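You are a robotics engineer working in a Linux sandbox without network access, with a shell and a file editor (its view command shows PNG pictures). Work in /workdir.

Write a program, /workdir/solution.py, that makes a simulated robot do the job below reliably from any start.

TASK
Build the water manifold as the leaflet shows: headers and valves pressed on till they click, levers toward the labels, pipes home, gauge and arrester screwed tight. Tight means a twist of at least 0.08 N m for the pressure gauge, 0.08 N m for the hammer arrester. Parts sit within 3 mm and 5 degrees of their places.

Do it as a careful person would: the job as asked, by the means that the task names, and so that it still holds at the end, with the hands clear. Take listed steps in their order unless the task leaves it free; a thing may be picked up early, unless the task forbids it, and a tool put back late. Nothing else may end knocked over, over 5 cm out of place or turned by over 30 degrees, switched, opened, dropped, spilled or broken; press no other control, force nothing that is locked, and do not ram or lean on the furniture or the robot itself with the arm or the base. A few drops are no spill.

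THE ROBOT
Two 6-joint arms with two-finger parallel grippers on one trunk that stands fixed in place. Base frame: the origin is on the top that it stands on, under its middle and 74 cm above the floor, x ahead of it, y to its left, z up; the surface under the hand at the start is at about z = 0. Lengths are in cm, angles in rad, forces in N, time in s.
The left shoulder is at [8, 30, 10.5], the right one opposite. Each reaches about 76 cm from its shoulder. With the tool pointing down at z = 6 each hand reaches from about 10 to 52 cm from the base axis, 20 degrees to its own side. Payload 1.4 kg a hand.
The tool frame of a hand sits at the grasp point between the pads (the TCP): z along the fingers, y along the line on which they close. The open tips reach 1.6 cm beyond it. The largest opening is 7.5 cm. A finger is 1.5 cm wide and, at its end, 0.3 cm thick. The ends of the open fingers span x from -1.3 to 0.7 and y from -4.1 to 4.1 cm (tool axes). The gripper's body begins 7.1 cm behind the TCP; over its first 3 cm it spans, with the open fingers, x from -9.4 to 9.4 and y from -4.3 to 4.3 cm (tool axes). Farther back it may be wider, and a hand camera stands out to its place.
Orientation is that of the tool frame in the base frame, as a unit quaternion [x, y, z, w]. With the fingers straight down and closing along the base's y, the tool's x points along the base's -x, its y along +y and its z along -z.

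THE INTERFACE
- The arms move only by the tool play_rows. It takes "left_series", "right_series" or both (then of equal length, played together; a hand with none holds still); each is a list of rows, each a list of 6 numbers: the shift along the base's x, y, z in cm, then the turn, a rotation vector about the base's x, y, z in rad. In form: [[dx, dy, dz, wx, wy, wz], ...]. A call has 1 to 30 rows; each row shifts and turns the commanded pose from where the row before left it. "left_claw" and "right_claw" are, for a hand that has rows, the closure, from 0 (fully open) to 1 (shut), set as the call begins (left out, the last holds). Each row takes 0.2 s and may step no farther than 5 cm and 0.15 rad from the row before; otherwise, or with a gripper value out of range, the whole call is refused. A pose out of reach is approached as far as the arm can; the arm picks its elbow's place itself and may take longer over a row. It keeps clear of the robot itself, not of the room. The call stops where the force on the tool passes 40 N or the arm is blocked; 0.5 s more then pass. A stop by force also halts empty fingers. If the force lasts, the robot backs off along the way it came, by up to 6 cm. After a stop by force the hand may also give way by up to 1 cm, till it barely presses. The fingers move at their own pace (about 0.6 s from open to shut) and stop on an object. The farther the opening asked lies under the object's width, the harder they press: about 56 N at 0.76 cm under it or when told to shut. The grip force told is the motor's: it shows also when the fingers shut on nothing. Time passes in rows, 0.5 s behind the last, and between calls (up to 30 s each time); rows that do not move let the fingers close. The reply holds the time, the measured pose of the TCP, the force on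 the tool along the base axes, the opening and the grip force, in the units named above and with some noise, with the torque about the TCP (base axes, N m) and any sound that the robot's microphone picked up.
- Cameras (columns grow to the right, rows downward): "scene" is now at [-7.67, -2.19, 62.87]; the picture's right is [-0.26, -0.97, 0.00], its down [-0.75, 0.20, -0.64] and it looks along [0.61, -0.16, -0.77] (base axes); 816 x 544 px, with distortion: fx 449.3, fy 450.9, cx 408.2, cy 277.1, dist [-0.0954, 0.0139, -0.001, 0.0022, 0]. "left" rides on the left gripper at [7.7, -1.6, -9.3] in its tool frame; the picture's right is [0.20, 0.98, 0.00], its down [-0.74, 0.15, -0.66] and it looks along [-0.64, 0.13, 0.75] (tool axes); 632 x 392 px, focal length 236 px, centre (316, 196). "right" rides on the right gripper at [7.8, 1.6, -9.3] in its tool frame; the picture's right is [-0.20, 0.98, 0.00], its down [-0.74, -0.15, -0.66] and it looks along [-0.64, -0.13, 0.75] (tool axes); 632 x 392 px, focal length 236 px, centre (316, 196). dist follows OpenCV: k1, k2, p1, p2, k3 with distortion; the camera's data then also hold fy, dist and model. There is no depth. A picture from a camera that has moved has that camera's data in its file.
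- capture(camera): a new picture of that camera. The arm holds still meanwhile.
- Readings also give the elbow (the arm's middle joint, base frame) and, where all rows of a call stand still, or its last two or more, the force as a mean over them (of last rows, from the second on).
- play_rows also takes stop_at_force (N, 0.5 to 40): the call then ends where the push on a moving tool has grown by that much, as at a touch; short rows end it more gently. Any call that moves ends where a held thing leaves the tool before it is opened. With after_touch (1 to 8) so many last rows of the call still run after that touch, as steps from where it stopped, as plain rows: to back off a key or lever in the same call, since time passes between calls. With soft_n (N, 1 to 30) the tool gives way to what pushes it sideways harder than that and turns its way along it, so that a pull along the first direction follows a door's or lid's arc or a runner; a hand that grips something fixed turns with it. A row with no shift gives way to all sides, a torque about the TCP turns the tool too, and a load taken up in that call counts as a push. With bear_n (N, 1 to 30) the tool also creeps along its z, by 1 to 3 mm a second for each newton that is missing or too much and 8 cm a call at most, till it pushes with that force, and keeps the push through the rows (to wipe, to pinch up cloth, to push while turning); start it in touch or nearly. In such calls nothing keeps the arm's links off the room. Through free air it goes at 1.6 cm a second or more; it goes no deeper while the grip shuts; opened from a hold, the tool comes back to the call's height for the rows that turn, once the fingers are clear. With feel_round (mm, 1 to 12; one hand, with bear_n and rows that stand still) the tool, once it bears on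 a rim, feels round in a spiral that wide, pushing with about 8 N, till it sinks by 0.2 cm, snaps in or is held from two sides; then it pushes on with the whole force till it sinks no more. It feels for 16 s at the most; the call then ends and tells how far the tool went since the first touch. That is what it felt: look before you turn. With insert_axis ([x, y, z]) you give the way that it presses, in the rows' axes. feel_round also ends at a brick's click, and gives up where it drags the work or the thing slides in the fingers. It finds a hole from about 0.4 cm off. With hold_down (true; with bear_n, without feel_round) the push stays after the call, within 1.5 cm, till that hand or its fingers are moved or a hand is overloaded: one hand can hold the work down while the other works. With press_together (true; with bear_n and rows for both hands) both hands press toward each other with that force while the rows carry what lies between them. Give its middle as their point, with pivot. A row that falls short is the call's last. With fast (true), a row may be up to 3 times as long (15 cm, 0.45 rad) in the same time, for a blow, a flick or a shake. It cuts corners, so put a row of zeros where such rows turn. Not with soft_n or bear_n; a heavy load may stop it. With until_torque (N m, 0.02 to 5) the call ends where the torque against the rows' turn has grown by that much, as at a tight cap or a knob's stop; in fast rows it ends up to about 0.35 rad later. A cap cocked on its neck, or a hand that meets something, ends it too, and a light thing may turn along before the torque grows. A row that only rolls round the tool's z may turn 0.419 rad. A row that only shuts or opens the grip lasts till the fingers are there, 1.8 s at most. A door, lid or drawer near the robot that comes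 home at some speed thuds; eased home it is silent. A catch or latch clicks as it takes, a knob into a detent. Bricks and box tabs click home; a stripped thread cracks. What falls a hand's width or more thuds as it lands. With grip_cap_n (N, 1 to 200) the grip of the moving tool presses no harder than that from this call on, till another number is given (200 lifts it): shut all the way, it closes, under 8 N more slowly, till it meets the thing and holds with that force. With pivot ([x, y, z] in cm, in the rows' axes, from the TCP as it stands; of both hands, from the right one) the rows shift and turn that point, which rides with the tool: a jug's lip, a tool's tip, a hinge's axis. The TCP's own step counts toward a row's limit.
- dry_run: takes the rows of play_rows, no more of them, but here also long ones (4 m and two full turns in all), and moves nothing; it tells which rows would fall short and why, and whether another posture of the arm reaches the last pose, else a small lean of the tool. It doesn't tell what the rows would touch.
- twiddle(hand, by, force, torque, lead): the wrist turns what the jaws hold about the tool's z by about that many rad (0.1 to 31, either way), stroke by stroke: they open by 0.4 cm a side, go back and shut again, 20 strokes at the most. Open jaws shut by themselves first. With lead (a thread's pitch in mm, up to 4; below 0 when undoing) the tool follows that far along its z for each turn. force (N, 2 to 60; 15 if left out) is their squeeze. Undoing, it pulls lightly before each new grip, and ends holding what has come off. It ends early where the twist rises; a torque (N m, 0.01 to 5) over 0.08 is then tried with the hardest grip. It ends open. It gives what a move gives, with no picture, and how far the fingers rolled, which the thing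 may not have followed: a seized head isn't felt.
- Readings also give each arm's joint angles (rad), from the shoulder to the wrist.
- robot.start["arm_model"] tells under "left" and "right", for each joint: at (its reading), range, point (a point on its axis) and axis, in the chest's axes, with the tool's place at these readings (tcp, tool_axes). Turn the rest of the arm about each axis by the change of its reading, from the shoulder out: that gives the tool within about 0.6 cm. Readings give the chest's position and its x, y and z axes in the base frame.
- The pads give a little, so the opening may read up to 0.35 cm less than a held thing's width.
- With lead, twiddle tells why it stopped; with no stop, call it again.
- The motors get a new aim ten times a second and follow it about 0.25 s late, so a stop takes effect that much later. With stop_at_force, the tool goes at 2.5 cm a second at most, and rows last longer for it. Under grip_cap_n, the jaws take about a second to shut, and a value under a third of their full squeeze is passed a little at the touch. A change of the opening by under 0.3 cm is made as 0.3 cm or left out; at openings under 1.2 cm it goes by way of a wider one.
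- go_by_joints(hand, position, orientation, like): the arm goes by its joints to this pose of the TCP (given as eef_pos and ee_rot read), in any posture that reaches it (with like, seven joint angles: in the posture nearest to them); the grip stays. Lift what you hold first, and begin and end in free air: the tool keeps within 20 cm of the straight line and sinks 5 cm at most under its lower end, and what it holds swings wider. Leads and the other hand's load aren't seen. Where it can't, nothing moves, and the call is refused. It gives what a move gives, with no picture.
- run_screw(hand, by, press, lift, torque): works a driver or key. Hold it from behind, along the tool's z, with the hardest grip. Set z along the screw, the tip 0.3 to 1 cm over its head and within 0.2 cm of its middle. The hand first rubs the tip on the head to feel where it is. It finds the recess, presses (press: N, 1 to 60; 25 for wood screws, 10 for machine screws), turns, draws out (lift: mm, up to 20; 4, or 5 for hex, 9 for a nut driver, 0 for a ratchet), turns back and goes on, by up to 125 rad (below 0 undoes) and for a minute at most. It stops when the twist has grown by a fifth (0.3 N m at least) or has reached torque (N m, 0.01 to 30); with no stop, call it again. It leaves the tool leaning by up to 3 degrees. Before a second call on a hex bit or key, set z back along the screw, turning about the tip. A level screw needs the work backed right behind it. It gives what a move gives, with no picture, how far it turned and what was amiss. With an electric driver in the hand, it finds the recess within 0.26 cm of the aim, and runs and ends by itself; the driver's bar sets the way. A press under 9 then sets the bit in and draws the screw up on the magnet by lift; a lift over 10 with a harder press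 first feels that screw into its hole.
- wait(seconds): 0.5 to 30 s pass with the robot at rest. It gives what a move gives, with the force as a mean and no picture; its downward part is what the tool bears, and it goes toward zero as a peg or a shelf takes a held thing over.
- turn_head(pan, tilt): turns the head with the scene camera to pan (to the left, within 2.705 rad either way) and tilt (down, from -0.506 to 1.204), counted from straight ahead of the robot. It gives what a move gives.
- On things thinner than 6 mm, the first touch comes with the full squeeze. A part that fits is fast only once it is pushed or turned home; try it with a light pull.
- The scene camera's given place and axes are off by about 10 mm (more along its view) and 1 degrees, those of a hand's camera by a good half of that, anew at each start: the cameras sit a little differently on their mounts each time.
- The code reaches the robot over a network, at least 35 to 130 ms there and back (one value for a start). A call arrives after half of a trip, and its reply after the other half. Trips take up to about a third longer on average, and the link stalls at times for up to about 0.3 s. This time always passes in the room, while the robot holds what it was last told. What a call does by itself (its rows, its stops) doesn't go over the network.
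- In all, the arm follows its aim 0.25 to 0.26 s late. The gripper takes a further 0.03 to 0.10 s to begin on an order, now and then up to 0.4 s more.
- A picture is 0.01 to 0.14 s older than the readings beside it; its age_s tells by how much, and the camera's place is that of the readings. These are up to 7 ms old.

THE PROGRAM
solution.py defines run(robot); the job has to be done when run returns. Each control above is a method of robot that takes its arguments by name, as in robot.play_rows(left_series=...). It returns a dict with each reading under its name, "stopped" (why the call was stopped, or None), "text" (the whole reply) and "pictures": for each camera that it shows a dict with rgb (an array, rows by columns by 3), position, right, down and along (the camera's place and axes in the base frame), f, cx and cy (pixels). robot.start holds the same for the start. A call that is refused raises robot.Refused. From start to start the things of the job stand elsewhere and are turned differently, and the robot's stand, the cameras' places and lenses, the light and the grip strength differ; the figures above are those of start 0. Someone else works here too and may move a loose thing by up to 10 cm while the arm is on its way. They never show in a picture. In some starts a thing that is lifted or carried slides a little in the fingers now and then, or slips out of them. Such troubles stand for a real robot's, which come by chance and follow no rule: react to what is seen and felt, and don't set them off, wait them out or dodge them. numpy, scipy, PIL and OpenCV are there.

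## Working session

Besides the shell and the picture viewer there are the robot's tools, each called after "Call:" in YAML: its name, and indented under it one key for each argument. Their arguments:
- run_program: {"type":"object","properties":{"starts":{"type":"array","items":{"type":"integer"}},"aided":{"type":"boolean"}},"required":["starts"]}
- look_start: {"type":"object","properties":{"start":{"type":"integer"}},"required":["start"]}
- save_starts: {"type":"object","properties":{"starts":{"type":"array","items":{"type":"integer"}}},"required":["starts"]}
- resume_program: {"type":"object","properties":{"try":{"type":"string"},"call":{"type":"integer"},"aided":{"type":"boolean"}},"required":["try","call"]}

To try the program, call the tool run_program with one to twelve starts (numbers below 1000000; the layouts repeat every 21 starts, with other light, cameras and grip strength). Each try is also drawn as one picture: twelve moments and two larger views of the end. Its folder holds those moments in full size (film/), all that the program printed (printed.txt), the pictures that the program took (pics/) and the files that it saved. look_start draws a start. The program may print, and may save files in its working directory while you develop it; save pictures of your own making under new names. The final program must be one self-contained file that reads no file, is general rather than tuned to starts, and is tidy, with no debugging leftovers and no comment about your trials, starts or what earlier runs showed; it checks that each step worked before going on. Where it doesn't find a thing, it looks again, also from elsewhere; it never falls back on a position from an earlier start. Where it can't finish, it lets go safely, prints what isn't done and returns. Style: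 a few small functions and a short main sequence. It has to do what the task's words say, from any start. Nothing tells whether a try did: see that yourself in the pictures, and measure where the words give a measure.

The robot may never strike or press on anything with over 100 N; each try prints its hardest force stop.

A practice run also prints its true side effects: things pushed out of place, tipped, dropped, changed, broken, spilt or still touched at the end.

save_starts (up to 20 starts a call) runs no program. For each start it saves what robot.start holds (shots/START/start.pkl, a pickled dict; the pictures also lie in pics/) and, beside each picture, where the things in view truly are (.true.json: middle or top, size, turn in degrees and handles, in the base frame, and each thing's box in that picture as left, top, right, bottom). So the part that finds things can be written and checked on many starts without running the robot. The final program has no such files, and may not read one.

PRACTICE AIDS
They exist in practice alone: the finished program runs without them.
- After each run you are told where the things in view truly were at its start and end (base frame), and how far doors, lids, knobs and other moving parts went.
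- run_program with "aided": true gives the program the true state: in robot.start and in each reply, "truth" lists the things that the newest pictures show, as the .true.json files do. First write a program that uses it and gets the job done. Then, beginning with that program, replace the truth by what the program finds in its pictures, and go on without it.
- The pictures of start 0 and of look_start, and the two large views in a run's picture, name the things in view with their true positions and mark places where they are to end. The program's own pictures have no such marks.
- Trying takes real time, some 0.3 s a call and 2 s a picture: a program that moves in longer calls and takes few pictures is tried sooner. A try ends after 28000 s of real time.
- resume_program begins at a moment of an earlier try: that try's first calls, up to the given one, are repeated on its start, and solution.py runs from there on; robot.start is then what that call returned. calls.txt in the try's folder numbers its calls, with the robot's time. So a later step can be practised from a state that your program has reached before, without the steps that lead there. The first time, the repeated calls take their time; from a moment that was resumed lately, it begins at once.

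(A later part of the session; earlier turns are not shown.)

```bash
cd /workdir; cat src/50_arm.py src/55_seats.py src/60_bench.py
```

```text
# ---------------------------------------------------------------- the arms

OPEN = 7.5
BAND = np.array([0.007, 0.019, 0.020, 0.023, 0.017, 0.013])  # how far friction lets each joint trail its aim
STIFFNESS = np.array([8000, 8000, 8000, 1000, 1000, 1000])  # N cm a rad
PARKED = {"left": np.array([-0.55, 0.0, 1.75, 1.35, np.pi / 2, 0]), "right": np.array([-1.65, 0.35, 1.4, 1.35, np.pi / 2, 0])}


class Setback(Exception):
    """A step didn't work out."""


class Arm:
    """One arm. Postures q are joint angles as they are read; poses are true ones, as far as they are known."""

    def __init__(self, robot, hand):
        self.robot, self.hand = robot, hand
        self.base, self.bias = HERE, np.zeros(6)
        self.tare, self.sag = 1.0, np.zeros(6)  # what the arm's own weight adds, in N at the tool and in each joint
        self.held = self.grip = None  # held is a Part, with its pose in the tool's frame
        self.clicked, self.shunned = False, []  # shunned are postures in which something went wrong
        self.note(robot.start)
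        self.told_mount = self.mount = inv(self.told) @ View(robot.start["pictures"][hand]).T
        self.relax()

    def listen(self, reply):
        heard = [line for line in reply["text"].splitlines() if line.startswith("heard")]
        self.clicked |= any("snap" in line or "click" in line for line in heard)
        return reply

    def note(self, reply):
        self.reply, self.width = self.listen(reply), reply[self.hand + "_width"]
        self.told = pose(Rotation.from_quat(reply[self.hand + "_ee_rot"]).as_matrix(), reply[self.hand + "_eef_pos"])

    @property
    def q(self):
        return inverse(self.hand, self.told)

    @property
    def pose(self):
        return self.pose_at(self.q)

    def pose_at(self, q):
        return self.base @ forward(self.hand, q + self.bias)

    def posture_for(self, T):
        return inverse(self.hand, inv(self.base) @ T) - self.bias

    def shape(self, q, first_link=0):
        """The arm in a posture as a scene: the hand, what it holds, and the links from first_link on."""
        T, joints = links(self.hand, q + self.bias)
        T, joints = self.base @ T, apply(self.base, [joints[0] - 7 * EZ, *joints])
        load = [(self.held.kind.body, T @ self.held.T)] if self.held else []
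        bones = [(body, frame(a, b - a, np.cross(b - a, (1, 2, 0.1)))) for body, a, b in zip(LINKS, joints, joints[1:])]
        return [(hand_body(round(self.width, 1)), T), *load, *bones[first_link:]]

    def capture(self):
        """A picture from the hand's camera, placed in the tool's frame."""
        view = View(self.listen(self.robot.capture(camera=self.hand))["pictures"][self.hand])
        self.told, view.T = view.T @ inv(self.told_mount), self.mount
        return view

    def lead(self, q, point=(0, 0, 0)):
        """How far its aim must lead each of the soft joints to hold up one newton at a point of the tool's frame."""
        heights = np.array([apply(forward(self.hand, q + e), point)[2] for e in 1e-4 * np.eye(7, 6)])
        return (heights[:6] - heights[6]) / 1e-4 / STIFFNESS

    def aim_for(self, q, push=0.0):
        """The command that keeps the arm in a posture, bearing its load and pushing down with a force."""
        load = self.held.kind.weight * self.lead(q, self.held.place) if self.held else 0
        aim = q + load + (self.tare - push) * self.lead(q) + self.sag
        return forward(self.hand, np.clip(aim, Q_LOW + 0.01, Q_HIGH - 0.01))

    def relax(self):
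        """Aims the arm afresh at where it is, so that it presses on nothing."""
        self.aim = self.aim_for(self.q)
        try:
            self.note(self.robot.go_by_joints(hand=self.hand, position=self.aim[:3, 3].tolist(),
                                              orientation=Rotation.from_matrix(self.aim[:3, :3]).as_quat().tolist()))
        except self.robot.Refused:
            self.aim = self.told

    def rows(self, rows, **options):
        """Plays rows; returns why they were cut short, if they were."""
        self.note(self.robot.play_rows(**{self.hand + "_series": np.asarray(rows, float).tolist()}, **options))
        return self.reply["stopped"] or "out of reach" in self.reply["text"] and "the arm is out of reach"

    def play(self, postures, push=0.0):
        """Aims at these postures one after the other."""
        rows = []
        for q in postures:
            T = self.aim_for(q, push)
            step, self.aim = step_between(self.aim, T), T
            count = 1 + int(max(norm(step[:3]) / 4.8, norm(step[3:]) / 0.145))
            rows += [step / count] * count
        for k in range(0, len(rows), 30):
            stopped = self.rows(rows[k:k + 30])
            if stopped:
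                self.relax()
                raise Setback(stopped)

    def follow(self, route, pace=1.0, push=0.0):
        """Goes smoothly through the postures of a route, leading each joint by its friction."""
        route = np.array([self.q, *np.clip(route, Q_LOW + 0.02, Q_HIGH - 0.02)])
        lengths = np.r_[0, np.cumsum(abs(np.diff(route, axis=0) * (1.2, 1.2, 1, 0.8, 0.8, 0.7)).max(1) + 1e-6)]
        count = 3 + int(lengths[-1] / (0.075 * pace))
        at = lengths[-1] * (1 - np.cos(np.pi * np.arange(count + 1) / count)) / 2
        path = np.column_stack([np.interp(at, lengths, joint) for joint in route.T])
        way = np.diff(path, axis=0) / np.diff(at)[:, None] * min(lengths[-1], 0.2)
        self.play(path[1:] + 0.9 * BAND * np.tanh(way / 0.006), push)

    def slide(self, T):
        """Goes to a pose along a straight line, as far as that is within reach."""
        here = self.pose
        step = step_between(here, T)
        self.follow([self.posture_for(pose(rot(k * step[3:]) @ here[:3, :3], here[:3, 3] + k * step[:3]))
                     for k in (0.2, 0.4, 0.6, 0.8, 1)], 0.6)

    def settle(self, T, free=True, shake=1.5, swings=7, push=0.0):
        """Gets to a near pose exactly: a dying tremble frees the joints from their friction."""
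        start, goal = self.q, self.posture_for(T)
        if leeway(goal) < -0.05:
            raise Setback("out of reach")
        tremble = np.outer(np.linspace(shake, 0.8, swings) * (-1) ** np.arange(swings), 1.07 * BAND * (1, 1, -1, 1, 1, 1))
        share = np.minimum(np.arange(1, 2 * swings + 1) / (1 if free else 1.4 * swings), 1)
        self.play([*(start + np.outer(share, goal - start) + np.repeat(tremble, 2, 0)), goal], push)
        if free:
            miss, lead = goal - self.q, self.lead(goal)
            extra = 0.5 * (miss / BAND ** 2) @ lead / ((lead / BAND ** 2) @ lead)
            self.tare = np.clip(self.tare + extra, -1, 3.5)
            self.sag = np.clip(self.sag + 0.7 * miss - extra * lead, -0.04, 0.04)

    def arrive(self, T, within):
        """Settles at a pose in free air, again if it misses."""
        for _ in range(4):
            self.settle(T, True, 1.2, 4)
            if norm((self.pose - T)[:3, 3]) < within:
                return
        raise Setback("the %s hand doesn't get to its place" % self.hand)

    def hold(self, part, grip=None):
        self.held, self.grip, self.sag = part, grip, np.zeros(6)

    def set_width(self, width, **options):
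        self.rows([np.zeros(6)], **{self.hand + "_claw": float(np.clip(1 - width / OPEN, 0, 1))}, **options)


def backed(T, distance):
    """Tool poses drawn back upward, square to the line on which the fingers close."""
    up, back = EZ - T[..., 2:3, 1] * T[..., :3, 1], np.array(T)
    back[..., :3, 3] += distance * up / norm(up, axis=-1, keepdims=True)
    return back


def calibrate(arm, sightings):
    """Fits the joints' offsets, the arm's stand and its camera's mount to pictures of the plate."""
    def errors(x):
        base, mount = shift(x[6:9]) @ turn(x[9:12], (30, -10, 0)), arm.finger_mount @ shift(x[12:15]) @ turn(x[15:])
        off = [s.weight @ step_between(s.plate, base @ forward(arm.hand, s.q + x[:6]) @ mount @ s.seen) for s in sightings]
        return np.concatenate([x / spread, *off]), base, mount

    spread = np.r_[[0.04] * 6, 1, 1, 0.3, 0.004, 0.004, 0.015, [0.08] * 3, [0.006] * 3]
    x = least_squares(lambda x: errors(x)[0], np.zeros(18), x_scale=spread, loss="soft_l1", f_scale=2).x
    arm.bias, (_, arm.base, arm.mount) = x[:6], errors(x)


# ---------------------------------------------------------------- the job, in the leaflet's order

NUT_SEAT, VALVE_SEAT, PIPE_SEAT = 3.3, 3.38, 8.05
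ENTRY = {"header": 2.72, "gauge": 1.05, "arrester": 1.05, "valve": 2.25, "pipe": 2.1}  # how far each goes in


def outlet(kind, row, number, height):
    return Part(kind, shift((row, FIRST_OUTLET - PITCH * number, height)))


STEPS = [[outlet(HOT, HOT_ROW, 0, 0), outlet(COLD, COLD_ROW, 0, 0)],
         [Part(ARRESTER, shift((HOT_ROW, FIRST_OUTLET + stud_at(2), NUT_SEAT))),
          Part(GAUGE, shift((COLD_ROW, FIRST_OUTLET + stud_at(4), NUT_SEAT)))],
         [outlet(RED_VALVE, HOT_ROW, k, VALVE_SEAT) for k in range(2)],
         [outlet(BLUE_VALVE, COLD_ROW, k, VALVE_SEAT) for k in range(4)],
         [*(outlet(RED_PIPE, HOT_ROW, k, PIPE_SEAT) for k in range(2)),
          *(outlet(BLUE_PIPE, COLD_ROW, k, PIPE_SEAT) for k in range(3)), outlet(WHITE_PIPE, COLD_ROW, 3, PIPE_SEAT)]]
SEATS = [seat for step in STEPS for seat in step]


# ---------------------------------------------------------------- the bench

KINDS = (COLD, HOT, GAUGE, ARRESTER, BLUE_VALVE, RED_VALVE, BLUE_PIPE, RED_PIPE, WHITE_PIPE)
TABLE = Body([(WOOD, box((0, 58), (-65, 45), (-3, 0)))])


class Bench:
    """The robot, and what is known of the things before it."""

    def __init__(self, robot):
        self.robot, self.arms = robot, [Arm(robot, hand) for hand in SIDE]
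        self.plate, self.built = None, PLATE.body
        self.mounted, self.loose = [], []
        self.looks = []  # the postures and spots of the close looks since the last grip
        self.slack = {}  # nuts that are on their studs but not tight, and how far each has been turned

    def fixed(self):
        return [(body, self.plate) for body in (*FIXTURES, PLATE.body)] + [(p.kind.body, self.plate @ p.T) for p in self.mounted]

    def add(self, part):
        """Notes a part as mounted; its pose is in the plate's frame. Plate and headers are the cameras' landmark."""
        self.mounted.append(part)
        self.built = joined([p for p in self.mounted if p.kind.family == "header"])

    def done(self, seat):
        return seat in self.mounted and seat not in self.slack

    def needs(self, kind):
        return sum(seat.kind is kind and seat not in self.mounted for seat in SEATS)

    def misses(self, kind):
        return sum(part.kind is kind for part in self.loose) < self.needs(kind)

    def before_landmark(self):
        return [(p.kind.body, self.plate @ p.T) for p in self.mounted if p.kind.family != "header"] + [
            (p.kind.body, p.T) for p in self.loose]

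    def things(self, without=None):
        return self.fixed() + [(part.kind.body, part.T) for part in self.loose if part is not without]

    def obstacles(self, arm, without=None):
        """All that an arm may run into."""
        other = self.arms[arm is self.arms[0]]
        return self.things(without) + other.shape(other.q) + TRUNK

    def ground(self, pts):
        """The height of the table, board or plate under points."""
        x, y, _ = abs(apply(inv(self.plate), pts)).T
        return np.select([(x < 10) & (y < 18), (x < 17.5) & (y < 44)], [PLATE_TOP, BOARD_TOP], 0.0)

    def on_table(self, pts):
        x, y, _ = apply(inv(self.plate), pts).T
        return (x > -36) & (x < 36) & (abs(y) < 58)


def joined(parts):
    return Body(PLATE.body.solids + [(colour, apply(p.T, pts)) for p in parts for colour, pts in p.kind.body.solids])


def head_picture(bench):
    return View(bench.robot.capture(camera="scene")["pictures"]["scene"])


def find_plate(bench):
    """Finds the mounting plate, turning the head if need be. It lies level, which the picture is put right by."""
    for pan in (None, 0.0, -0.6, 0.6):
        if pan is not None:
            bench.robot.turn_head(pan=pan, tilt=0.9)
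        view = head_picture(bench).balance([(TABLE, HERE)])
        arms = [piece for arm in bench.arms for piece in arm.shape(arm.q)]
        rough = suspects(view, [PLATE], arms, lambda p: 0 * p[:, 0] + PLATE_TOP - 0.4, lambda p: TABLE.gap(p) < 4, 3)
        for part in sorted((f.part for f in weigh(view, rough, arms)), key=lambda p: -p.match)[:1]:
            seen = fit(view, PLATE.body, part.T, arms, (2, 2, 2, 0.03, 0.03, 0.1))
            if seen.match > 0.6:
                eye = view.T[:3, 3]
                T = turn(np.cross(seen.T[:3, 2], EZ), eye) @ seen.T
                bench.plate = frame(np.r_[T[:2, 3], PLATE_TOP], EZ, T[:3, 0])
                return
    raise Setback("the mounting plate can't be found")


def head_view(bench):
    """A picture from the head, placed by the plate in it, and the arms that are in the way."""
    arms = [piece for arm in bench.arms for piece in arm.shape(arm.q)]
    view = head_picture(bench).balance(bench.fixed() + arms)
    seen = track(view, bench.built, bench.plate, arms + bench.before_landmark(), (1.5, 1.5, 1.5, 0.03, 0.03, 0.03))
    if seen.match > 0.45:
        view.T = bench.plate @ inv(seen.T) @ view.T
    return view, arms


def hand_view(bench, arm):
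    """A picture from a hand, placed by the arm's pose, and the fingers and load that are in the way."""
    view = arm.capture()
    view.T = arm.pose @ arm.mount
    hand = [(finger_body(round(arm.width, 2)), arm.pose)] + arm.shape(arm.q, 4)[1:]
    return view.balance(bench.things() + hand), hand


def update(bench, view, hidden, region, lost=None):
    """Brings the list of loose parts up to date with a picture, within a region. Pipes are looked for in their rack
    and where they were last seen, unless their kind is the lost one."""
    blockers = bench.fixed() + hidden
    racked = [Part(kind, bench.plate @ shift(hole)) for kind in KINDS if kind.family == "pipe" for hole in RACK_HOLES]
    hints = [part for part in bench.loose + racked if in_sight(view, part, blockers) > 0.5]
    unseen = [part for part in bench.loose if part not in hints]
    others = blockers + [(part.kind.body, part.T) for part in unseen]
    kinds = [kind for kind in KINDS if bench.needs(kind) and (kind.family != "pipe" or kind is lost)]
    found = recognise(view, hints + suspects(view, kinds, others, bench.ground, bench.on_table), others)
    found = [replace(part, T=grounded(bench, view, part)) for part in found if bench.needs(part.kind) and region(part.place)
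             and in_sight(view, part, blockers) > 0.4 and not any(overlap(part, other) for other in unseen)]

    def gone(part):
        return region(part.place) and in_sight(view, part, blockers) > 0.7 and (
            norm(part.place - view.T[:3, 3]) < 27 or colour_match(view, part, blockers).agreement < 0.3)

    bench.loose = found + [part for part in bench.loose if not any(overlap(part, new) for new in found) and not gone(part)]
    return found


def grounded(bench, view, part):
    """A part's pose, moved along the line of sight until it touches what it rests on."""
    corners, ray = apply(part.T, part.kind.body.verts), unit(part.place - view.T[:3, 3])
    height = (corners[:, 2] - bench.ground(corners + 0.15 * (part.place - corners))).min()
    return shift(ray * height / max(-ray[2], 0.5)) @ part.T if abs(height) < 0.7 else part.T


def in_sight(view, part, blockers):
    """The share of a part that a picture should show."""
    pts = apply(part.T, core_points(part.kind)[0])
    uv = view.project(pts)
    return np.mean(view.inside(uv) & (view.cast(blockers, uv)[0] > apply(inv(view.T), pts)[:, 2] - 0.5))


# ---------------------------------------------------------------- getting about

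def room(arm, q, obstacles, enough):
    return clearance(arm.shape(q, 3), obstacles, enough)


def raised(arm, q, height):
    """A posture like q with the hand higher up; it draws back and leans out where it has to."""
    T = arm.pose_at(q)
    inward = unit(np.r_[6, -30 * SIDE[arm.hand], T[2, 3]] - T[:3, 3])
    postures = arm.posture_for(np.array([shift(height * EZ + back * inward) @ T for back in range(0, 30, 2)]))
    postures = postures[postures[:, 2] > FORE_BEND + 0.4]
    return np.clip(postures[0], Q_LOW + 0.05, Q_HIGH - 0.05) if len(postures) else q


def shortfall(arm, route, obstacles, limit):
    """By how much a route comes closer to things than it should; near its ends it may come closer."""
    steps = [np.linspace(a, b, 2 + int(abs(b - a).max() / 0.06))[1:] for a, b in zip(route, route[1:])]
    postures, worst = np.vstack(steps), 0.0
    ends = [(q, room(arm, q, obstacles, 2.5)) for q in (route[0], route[-1])]
    for q in postures[np.argsort(abs(np.arange(len(postures)) - len(postures) / 2))]:
        need = min(2.5, *(gap - 0.4 + 7 * abs(q - end).max() for end, gap in ends))
        worst = max(worst, need - room(arm, q, obstacles, need))
        if worst >= limit:
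            break
    return worst


def travel(bench, arm, goal):
    """Takes an arm to a posture along the lowest route that is clear."""
    start, obstacles, best, least = arm.q, bench.obstacles(arm), None, 1.5
    for a, b in ((0, 0), (4, 4), (0, 7), (7, 0), (8, 8), (13, 5), (5, 13), (13, 13), (19, 19), (26, 26)):
        route = [start, raised(arm, start, a) if a else start, raised(arm, goal, b) if b else goal, goal]
        short = shortfall(arm, route, obstacles, least)
        if short < least:
            best, least = route, short
        if least < 0.01:
            break
    arm.shunned.append(goal)
    if best is None:
        raise Setback("no clear way for the %s arm" % arm.hand)
    arm.follow(best[1:])
    if abs(arm.q - goal).max() > 0.06:
        arm.relax()
        arm.follow([goal])
    arm.shunned.pop()


def park(bench, arm):
    if abs(arm.q - PARKED[arm.hand]).max() > 0.1:
        travel(bench, arm, PARKED[arm.hand])


def viewpoints(arm, target, distance):
    """Postures in which a hand points at a target, with how far from upright its camera then looks at it."""
    leans = [np.zeros(3)] + [tilt * DEG * rot(k * 45 * DEG * EZ)[0] for tilt in (20, 40, 55) for k in range(8)]
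    poses = np.array([pose(rot(lean) @ rot(k * 30 * DEG * EZ) @ DOWN, target) @ shift((1, 0, -distance))
                      for lean in leans for k in range(12)])
    postures, eyes = arm.posture_for(poses), (poses @ arm.mount)[:, :3, 3] - target
    ok = leeway(postures) > 0.1
    return postures[ok], np.arccos(eyes[ok, 2] / norm(eyes[ok], axis=1))


def learn_mount(bench, arm):
    """Finds how the hand's camera really sits, from the open fingers in its picture."""
    view, fingers = arm.capture(), Body(finger_body(round(arm.width, 2)).solids[:6])
    view.balance([(body, inv(arm.pose) @ T) for body, T in bench.fixed()] + [(fingers, HERE)])
    palm = [(Body(finger_body(round(arm.width, 2)).solids[6:]), HERE)]
    fits = [fit(view, fingers, HERE, palm, (1, 1, 1, 0.005, 0.005, 0.005), (16, 10, 6, 4, 3, 2, 2), start=shift(p))
            for p in ((0, 0, 0), (0.6, 0, -0.6), (-0.6, 0, 0.6), (0, 0, -1))]
    best = max(fits, key=lambda f: f.match)
    arm.finger_mount = arm.mount = inv(best.T) @ arm.mount
    return best.match


def learn_arm(bench, arm, count=7):
    """Looks at the plate from several postures to learn where the hand really is."""
    targets = apply(bench.plate, [(-3, y - 5 * SIDE[arm.hand], 0) for y in (-5, 5)])
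    postures = np.vstack([q[slant < 60 * DEG] for q, slant in (viewpoints(arm, p, 16) for p in targets)])
    postures = postures[(leeway(postures) > 0.2) & (abs(postures[:, 5]) < 1.6)]
    obstacles, sightings, tried = bench.obstacles(arm), [], []
    while len(sightings) < count:
        if len(tried) > 2 * count or not len(postures):
            raise Setback("the %s hand's camera can't make out the plate" % arm.hand)
        novelty = np.min([norm((postures - q) * (2, 2, 2, 1, 1, 0.5), axis=1) for q in tried], 0) if tried else 0
        k = np.argmax(novelty - 0.15 * norm(postures - arm.q, axis=1))
        goal, postures = postures[k], np.delete(postures, k, 0)
        if room(arm, goal, obstacles, 4.5) < 4.5:
            continue
        tried.append(goal)
        try:
            travel(bench, arm, goal)
        except Setback:
            continue
        view, hand = hand_view(bench, arm)
        others = hand + bench.before_landmark()
        rough = track(view, bench.built, bench.plate, others, (3, 3, 3, 0.1, 0.1, 0.1), 50 if len(sightings) < 3 else 20)
        seen = fit(view, bench.built, rough.T, others, (3, 3, 3, 0.1, 0.1, 0.1), pivot=bench.plate[:3, 3])
        if seen.match > 0.55 and seen.count > 100:
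            doubt = np.linalg.inv(seen.info + 1e-3 * np.eye(6)) + np.diag([0.12] * 3 + [0.006] * 3) ** 2
            sightings.append(SimpleNamespace(q=arm.q, plate=bench.plate, seen=inv(view.T) @ seen.T,
                                             weight=np.linalg.inv(np.linalg.cholesky(doubt))))
            calibrate(arm, sightings)
```

```bash
cd /workdir; cat src/80_steps.py src/90_main.py
```

```text
# ---------------------------------------------------------------- looking for parts

LOOKOUTS = [(x, y, -PLATE_TOP) for x, ys in ((-16, (-4, -24, -44)), (7, (-44, -26, -4, 18, 38)), (-16, (38, 18))) for y in ys]


def anywhere(point):
    return True


def take_turn(bench, arm):
    park(bench, bench.arms[arm is bench.arms[0]])


def survey(bench, lost=None):
    for arm in bench.arms:
        park(bench, arm)
    update(bench, *head_view(bench), anywhere, lost)


def inspect(bench, spot, lost=None, distance=12):
    """Looks at a spot from close by, from a side that hasn't been tried lately."""
    arm = bench.arms[int(spot[1] < -3)]
    take_turn(bench, arm)
    if arm.width < OPEN - 0.3:
        arm.set_width(OPEN)
    postures, slant = viewpoints(arm, spot, distance)
    cost = slant + 0.2 * norm(postures - arm.q, axis=1)
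    for q in [q for q, _ in bench.looks] + arm.shunned:
        cost += np.maximum(0.8 - norm(postures - q, axis=1), 0)
    obstacles = bench.obstacles(arm)
    goal = next((q for q in postures[np.argsort(cost)] if room(arm, q, obstacles, 2.5) >= 2.5), None)
    if goal is None:
        raise Setback("no place to look from")
    bench.looks.append((goal, spot))
    travel(bench, arm, goal)
    for part in update(bench, *hand_view(bench, arm), lambda point: norm((point - spot)[:2]) < distance + 3, lost):
        part.sure &= norm((part.place - spot)[:2]) < 8


def search(bench, kinds, near=None):
    """Looks all over the table with the hands' cameras, until no part of these kinds is missing."""
    spots = list(apply(bench.plate, LOOKOUTS))
    if near is not None:
        spots = [near * (1, 1, 0) + 2 * EZ] + sorted(spots, key=lambda spot: norm(spot - near))
    for spot in spots:
        missing = [kind for kind in kinds if bench.misses(kind)]
        if not missing:
            return
        try:
            inspect(bench, spot, missing[0], 17)
        except Setback:
            continue


# ---------------------------------------------------------------- picking up and putting down

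SLIPS = np.array([shift((x, 0, z)) @ turn(a * DEG * EY) for x, z, a in product(
    np.arange(-1.2, 1.3, 0.2), np.arange(-1.2, 1.7, 0.2), range(-21, 22, 3))])


def check_before_grip(bench, arm, part, move):
    """Looks at a part from just above its grip, and corrects its pose."""
    view, hand = hand_view(bench, arm)
    others, handle = bench.things(part) + hand, shift(move.grip.middle)
    seen = track(view, part.kind.body, move.start, others, (0.5, 0.5, 0.05, 0.03, 0.03, 0.1))
    moved = step_between(move.start @ handle, seen.T @ handle)
    LOG("  pre", seen.match, moved[:3], moved[3:] / DEG)
    if seen.match < 0.45 or norm(moved[:3]) > 1.2 or norm(moved[3:]) > 0.25:
        raise Setback("the %s isn't where it was" % part.kind.name)
    part.T = seen.T
    for rival in recognise(view, [replace(part, sure=True)], others)[:1]:
        if rival.kind is not part.kind or norm(step_between(part.T, rival.T)[3:]) > 1:
            bench.loose[bench.loose.index(part)] = replace(rival, T=grounded(bench, view, rival))
            raise Setback("the %s isn't what it seemed" % part.kind.name)


def pick(bench, part, move):
    arm, grip = move.arm, move.grip
    take_turn(bench, arm)
    arm.set_width(move.width)
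    above, part.sure = arm.posture_for(backed(move.start @ grip.T, LIFT)), False
    travel(bench, arm, above)
    arm.shunned.append(above)
    bench.looks.clear()
    check_before_grip(bench, arm, part, move)
    tool = part.T @ grip.T
    arm.arrive(backed(tool, LIFT - 0.5), 0.3)
    try:
        arm.slide(backed(tool, 0.5))
        arm.settle(tool, False, 1.2, 4)
        if norm((arm.pose - tool)[:3, 3]) > 0.7:
            raise Setback("something is in the fingers' way")
        arm.set_width(0)
        if abs(arm.width - grip.width + 0.1) > 0.5:
            raise Setback("the fingers missed the %s" % part.kind.name)
    except Setback:
        let_go(arm, move.width)
        raise
    off = step_between(HERE, inv(arm.pose) @ tool)
    bench.loose.remove(part)
    arm.shunned.pop()
    arm.hold(Part(part.kind, shift(off[:3] * (1, 0, 1)) @ turn(off[4] * EY) @ inv(grip.T)), grip)
    arm.slide(backed(arm.pose, LIFT))


def look_at_load(bench, arm):
    """Sees how the part sits in the fingers now; it may have slid and turned between the pads. Returns the picture."""
    view, hand = hand_view(bench, arm)
    held, camera, fingers, fits = arm.held, view.T, [(hand[0][0], HERE)], []
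    view.T = arm.mount
    for pitch in (0, 35, -35, 70, -70):
        guess = turn(pitch * DEG * EY) @ held.T
        fits += [fit(view, held.kind.body, T, fingers, (0.15, 0.03, 0.15, 0.015, 0.025, 0.03), pivot=np.zeros(3))
                 for T in [guess] + likeliest(view, held.kind.body, guess, fingers, SLIPS)]
        seen = max(fits, key=lambda f: f.match * min(f.count, 40) / 40 + 0.08 * (f is fits[0]))
        if seen.match > 0.45:
            break
    LOG("   load", [round(float(f.match), 2) for f in fits[:4]], len(fits), seen.match, seen.count, err(held.T, seen.T))
    view.T = camera
    if seen.match > 0.3:
        held.T = seen.T
    return view, [hand[0], arm.shape(arm.q)[1]], seen.match > 0.3


def let_go(arm, width):
    arm.hold(None)
    arm.play([arm.q])
    arm.set_width(width)
    arm.slide(backed(arm.pose, LIFT))


def put_down(bench, arm, move):
    travel(bench, arm, arm.posture_for(backed(move.goal @ move.grip.T, LIFT)))
    *_, sure = look_at_load(bench, arm)
    tool = move.goal @ inv(arm.held.T)
    arm.slide(backed(tool, 0.8))
    arm.settle(shift(-0.2 * EZ) @ tool, False, 1.2, 5, 1.0)
    bench.loose.append(Part(arm.held.kind, move.goal, sure=sure))
    let_go(arm, move.release)


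# ---------------------------------------------------------------- fitting parts

NUT_GRIPS = {GAUGE: (4.1, OPEN, 25), ARRESTER: (3.8, 4.8, 55)}  # the tool's height, the opening and the squeeze
TIGHT = 0.16  # N m beyond the arm's own friction: twice what is asked


def drift(bench, view, hand):
    """The move from where things are to where the arm, in its present posture, takes them to be."""
    seen = track(view, bench.built, bench.plate, hand + bench.before_landmark(), (0.3, 0.3, 0.3, 0.01, 0.01, 0.01), 12)
    if seen.match < 0.4:
        raise Setback("the plate can't be made out")
    return seen.T @ inv(bench.plate)


def seating_pose(bench, arm, goal):
    """The tool's pose that would bring the held part to goal, going by one picture of both."""
    view, hand, sure = look_at_load(bench, arm)
    if not sure:
        raise Setback("the %s can't be made out in the fingers" % arm.held.kind.name)
    return drift(bench, view, hand) @ goal @ inv(arm.held.T)


def misfit(arm, tool):
    """How far the held part is from where it would be with the tool at a pose."""
    return step_between(tool @ arm.held.T, arm.pose @ arm.held.T)


def line_up(bench, arm, goal):
    """Brings the held part to just above its seat; returns the tool's pose for the seated part."""
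    gate = shift((ENTRY[arm.held.kind.family] + 0.5) * EZ)
    for _ in range(6):
        tool = seating_pose(bench, arm, goal)
        off = misfit(arm, gate @ tool)
        LOG("  lineup", off[:3], off[3:] / DEG)
        if norm(off[:2]) < 0.1 and abs(off[2]) < 0.3 and norm(off[3:]) < 1.5 * DEG:
            break
        arm.settle(gate @ tool, True, 1.3, 5)
    if norm(off[:2]) > 0.35 or norm(off[3:]) > 4 * DEG:
        raise Setback("the %s can't be lined up" % arm.held.kind.name)
    return tool


def insert(bench, arm, goal):
    """Lowers the held part onto its seat, as far as it goes by itself; returns the tool's pose for the seated part."""
    tool, entry = line_up(bench, arm, goal), ENTRY[arm.held.kind.family]
    for height in (entry - 0.6, 0):
        arm.settle(shift(height * EZ) @ tool, False, 1.2, 5, 1.0)
    tool = seating_pose(bench, arm, goal)
    LOG("  down", misfit(arm, tool)[:3], misfit(arm, tool)[3:] / DEG, arm.reply[arm.hand + "_force"])
    if misfit(arm, tool)[2] > entry - 0.25:
        raise Setback("the %s didn't go in" % arm.held.kind.name)
    return tool


def press_home(arm, tool):
    """Presses harder and harder until the part clicks."""
    for push in (5, 10, 15, 20, 25, 30, 34, 37, 40, 43):
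        if not arm.clicked:
            arm.settle(arm.pose if push > 5 else tool, False, 1.0, 2, push)
            LOG("  press", push, misfit(arm, tool)[:3], misfit(arm, tool)[3:] / DEG, arm.reply[arm.hand + "_force"], arm.width)
    arm.play([arm.q])
    LOG("  unloaded", misfit(arm, tool)[:3], misfit(arm, tool)[3:] / DEG, arm.reply[arm.hand + "_force"], arm.width)
    if not arm.clicked:
        raise Setback("the %s didn't click" % arm.held.kind.name)


def height_seen(bench, arm, seat):
    """How far above its seat a part shows; infinite if it doesn't show there."""
    view, hand = hand_view(bench, arm)
    T = drift(bench, view, hand) @ bench.plate @ seat.T
    others = [(body, at) for body, at in bench.things() if norm(at - bench.plate @ seat.T) > 1e-6 or body is not seat.kind.body]
    fits = [fit(view, seat.kind.body, T, others + hand, (0.1, 0.1, 0.5, 0.02, 0.02, 0.05), start=shift(z * EZ) @ T) for z in (0, 0.6, 1.2)]
    seen = max(fits, key=lambda f: f.match)
    LOG("  seen", [round(float(f.match), 2) for f in fits], err(T, seen.T))
    return seen.T[2, 3] - T[2, 3] if seen.match > 0.3 else np.inf


def fit_on(bench, arm, move, seat):
    travel(bench, arm, arm.posture_for(backed(move.goal @ move.grip.T, LIFT)))
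    arm.clicked = False
    try:
        tool = insert(bench, arm, move.goal)
        if seat.kind not in NUT_GRIPS:
            press_home(arm, tool)
    except Setback:
        if not arm.clicked:
            arm.grip = replace(arm.grip, cost=arm.grip.cost + 4)
            arm.slide(backed(arm.pose, LIFT))
            raise
    let_go(arm, move.release)
    height = height_seen(bench, arm, seat)
    if 0.8 < height < np.inf:
        bench.loose.append(Part(seat.kind, shift(height * EZ) @ bench.plate @ seat.T))
        raise Setback("the %s isn't home" % seat.kind.name)
    bench.add(seat)
    if seat.kind in NUT_GRIPS:
        bench.slack[seat] = 0.0


def stroke(arm, T, lean):
    """The postures of the longest clockwise turn that an arm can make about a nut, gripping it at T."""
    postures = arm.posture_for(np.array([T @ turn(-a * EZ) @ pose(DOWN) @ turn(lean * EY) for a in np.arange(180) * 0.07]))
    ends = np.r_[-1, np.nonzero(leeway(postures) < 0.05)[0], len(postures)]
    k = np.diff(ends).argmax()
    return postures[ends[k] + 1:ends[k + 1]]


def twists(arm, segments, push):
    """Goes through the segments of a stroke, and gives the torque at the end of each."""
    for segment in segments:
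        arm.follow(segment, 0.8, push)
        yield arm.reply[arm.hand + "_torque"][2]


def turn_down(bench, arm, seat, postures):
    """Turns a nut stroke by stroke until it is tight. The grip is such that it slips on a nut that is well tight."""
    _, width, squeeze = NUT_GRIPS[seat.kind]
    segments = np.array_split(postures[1:], 1 + len(postures) // 11)
    idle, firm = list(twists(arm, segments, 0)), 0
    LOG("  idle", idle)
    for _ in range(12):
        arm.follow(postures[:1 + np.argmin(norm(postures - arm.q, axis=1))][::-1], 1.3)
        arm.set_width(0, grip_cap_n=squeeze)
        if arm.width < 1.5:
            bench.mounted.remove(seat)
            del bench.slack[seat]
            raise Setback("the %s isn't on its stud" % seat.kind.name)
        for twist, friction, segment in zip(twists(arm, segments, 3.0), idle, segments):
            bench.slack[seat] += 0.07 * len(segment)
            firm = firm + 1 if twist > friction + TIGHT else 0
            LOG("  twist", twist, bench.slack[seat], arm.width)
            if firm == 2:
                return
        arm.play([arm.q])
        arm.set_width(width, grip_cap_n=200)
    raise Setback("the %s doesn't get tight" % seat.kind.name)


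def screw_tight(bench, seat):
    height, width, _ = NUT_GRIPS[seat.kind]
    T = bench.plate @ seat.T @ shift(height * EZ)
    options = [(stroke(arm, T, lean * DEG), arm, abs(lean)) for arm in bench.arms for lean in (0, 8, -8)]
    postures, arm, _ = max(options, key=lambda option: len(option[0]) - 2 * option[2])
    take_turn(bench, arm)
    arm.set_width(width)
    start = arm.pose_at(postures[0])
    travel(bench, arm, np.clip(arm.posture_for(backed(start, 7)), Q_LOW + 0.03, Q_HIGH - 0.03))
    try:
        arm.slide(start)
        turn_down(bench, arm, seat, postures)
    finally:
        arm.play([arm.q])
        arm.set_width(width, grip_cap_n=200)
        arm.slide(backed(arm.pose, 7))
    if height_seen(bench, arm, seat) > 0.3 and bench.slack[seat] < 4 * np.pi:
        raise Setback("the %s sticks before it is down" % seat.kind.name)
    del bench.slack[seat]


# ---------------------------------------------------------------- the job

def make_room(bench, part, seat):
    """Picks up the neighbour that keeps the hands from a part, to set it aside."""
    near = sorted((other for other in bench.loose if other is not part), key=lambda other: norm(other.place - part.place))[:4]
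    trial = copy(bench)
    for other in near:
        trial.loose = [p for p in bench.loose if p is not other]
        if plan(trial, part, seat):
            near = [other]
            break
    for other in near:
        move = plan(bench, other, None)
        if move:
            return pick(bench, other, move) if other.sure or seen_enough(bench, other) else inspect(bench, other.place)
    part.sure = False
    raise Setback("the %s can't be gripped" % part.kind.name)


def seen_enough(bench, part):
    return sum(norm(spot - part.place) < 4 for _, spot in bench.looks) >= 3


def fetch(bench, seats):
    """Picks up a part for one of the seats, or does what must come first: finding it, looking closer, making room."""
    missing = [kind for kind in seats if bench.misses(kind)]
    parts = [part for kind in seats for part in sorted(bench.loose[::-1], key=lambda p: not p.sure) if part.kind is kind]
    for part in parts:
        if not (part.sure or seen_enough(bench, part)):
            return inspect(bench, part.place, part.kind if part.kind in missing else None)
        move = plan(bench, part, seats[part.kind])
        if move:
            return pick(bench, part, move)
    if parts:
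        return make_room(bench, parts[0], seats[parts[0].kind])
    survey(bench, missing[0])
    search(bench, missing)


def deliver(bench, arm, seat):
    """Fits the held part or puts it down; if it has slipped out, finds it again."""
    kind, place = arm.held.kind, apply(arm.pose, arm.held.place)
    arm.set_width(0)
    if arm.width < 0.8:
        LOG("DROPPED", place)
        let_go(arm, OPEN)
        return search(bench, [kind], place)
    if not look_at_load(bench, arm)[-1]:
        arm.grip = replace(arm.grip, fits=False)
    move = plan(bench, Part(kind, arm.pose @ arm.held.T), seat, arm)
    if not move:
        arm.shunned.clear()
        raise Setback("no place for the %s" % kind.name)
    return fit_on(bench, arm, move, seat) if move.final else put_down(bench, arm, move)


def advance(bench, step):
    """Does the next thing toward finishing a step of the leaflet; with no step, toward emptying the hands."""
    seats = {}
    for seat in step:
        if seat not in bench.mounted:
            seats.setdefault(seat.kind, seat)
    for arm in bench.arms:
        if arm.held:
            return deliver(bench, arm, seats.get(arm.held.kind))
    if step:
        return screw_tight(bench, next(iter(bench.slack))) if bench.slack else fetch(bench, seats)


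def keep_at(bench, action, finished, tries):
    """Repeats an action, whatever the setbacks, until the work is finished."""
    trouble = "it takes too many tries"
    for _ in range(tries):
        if finished():
            return
        try:
            action()
        except (Setback, bench.robot.Refused) as setback:
            LOG("SETBACK", setback)
            trouble = setback
    if not finished():
        raise Setback(trouble)


def prepare(bench):
    """Finds the plate and the parts, and learns where the hands and their cameras really are."""
    find_plate(bench)
    update(bench, *head_view(bench), anywhere)
    for arm in bench.arms:
        learn_mount(bench, arm)
    survey(bench)
    for arm in bench.arms:
        take_turn(bench, arm)
        learn_arm(bench, arm)
    search(bench, KINDS)


def stand_clear(bench):
    """Puts down whatever is still held, and takes the hands away from the work."""
    def clear():
        return not any(arm.held or abs(arm.q - PARKED[arm.hand]).max() > 0.1 for arm in bench.arms)

    def withdraw():
        advance(bench, [])
        for arm in bench.arms:
            park(bench, arm)

    keep_at(bench, withdraw, clear, 4)


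def run(robot):
    bench = Bench(robot)
    try:
        try:
            prepare(bench)
            for step in STEPS:
                keep_at(bench, lambda: advance(bench, step), lambda: all(map(bench.done, step)), 16 * len(step))
        finally:
            if bench.plate is not None:
                stand_clear(bench)
    except (Setback, robot.Refused) as trouble:
        print("Stopped:", trouble)
    left = [seat.kind.name for seat in SEATS if not bench.done(seat)]
    print("Not done: " + ", ".join(left) if left else "The manifold is built.")
```

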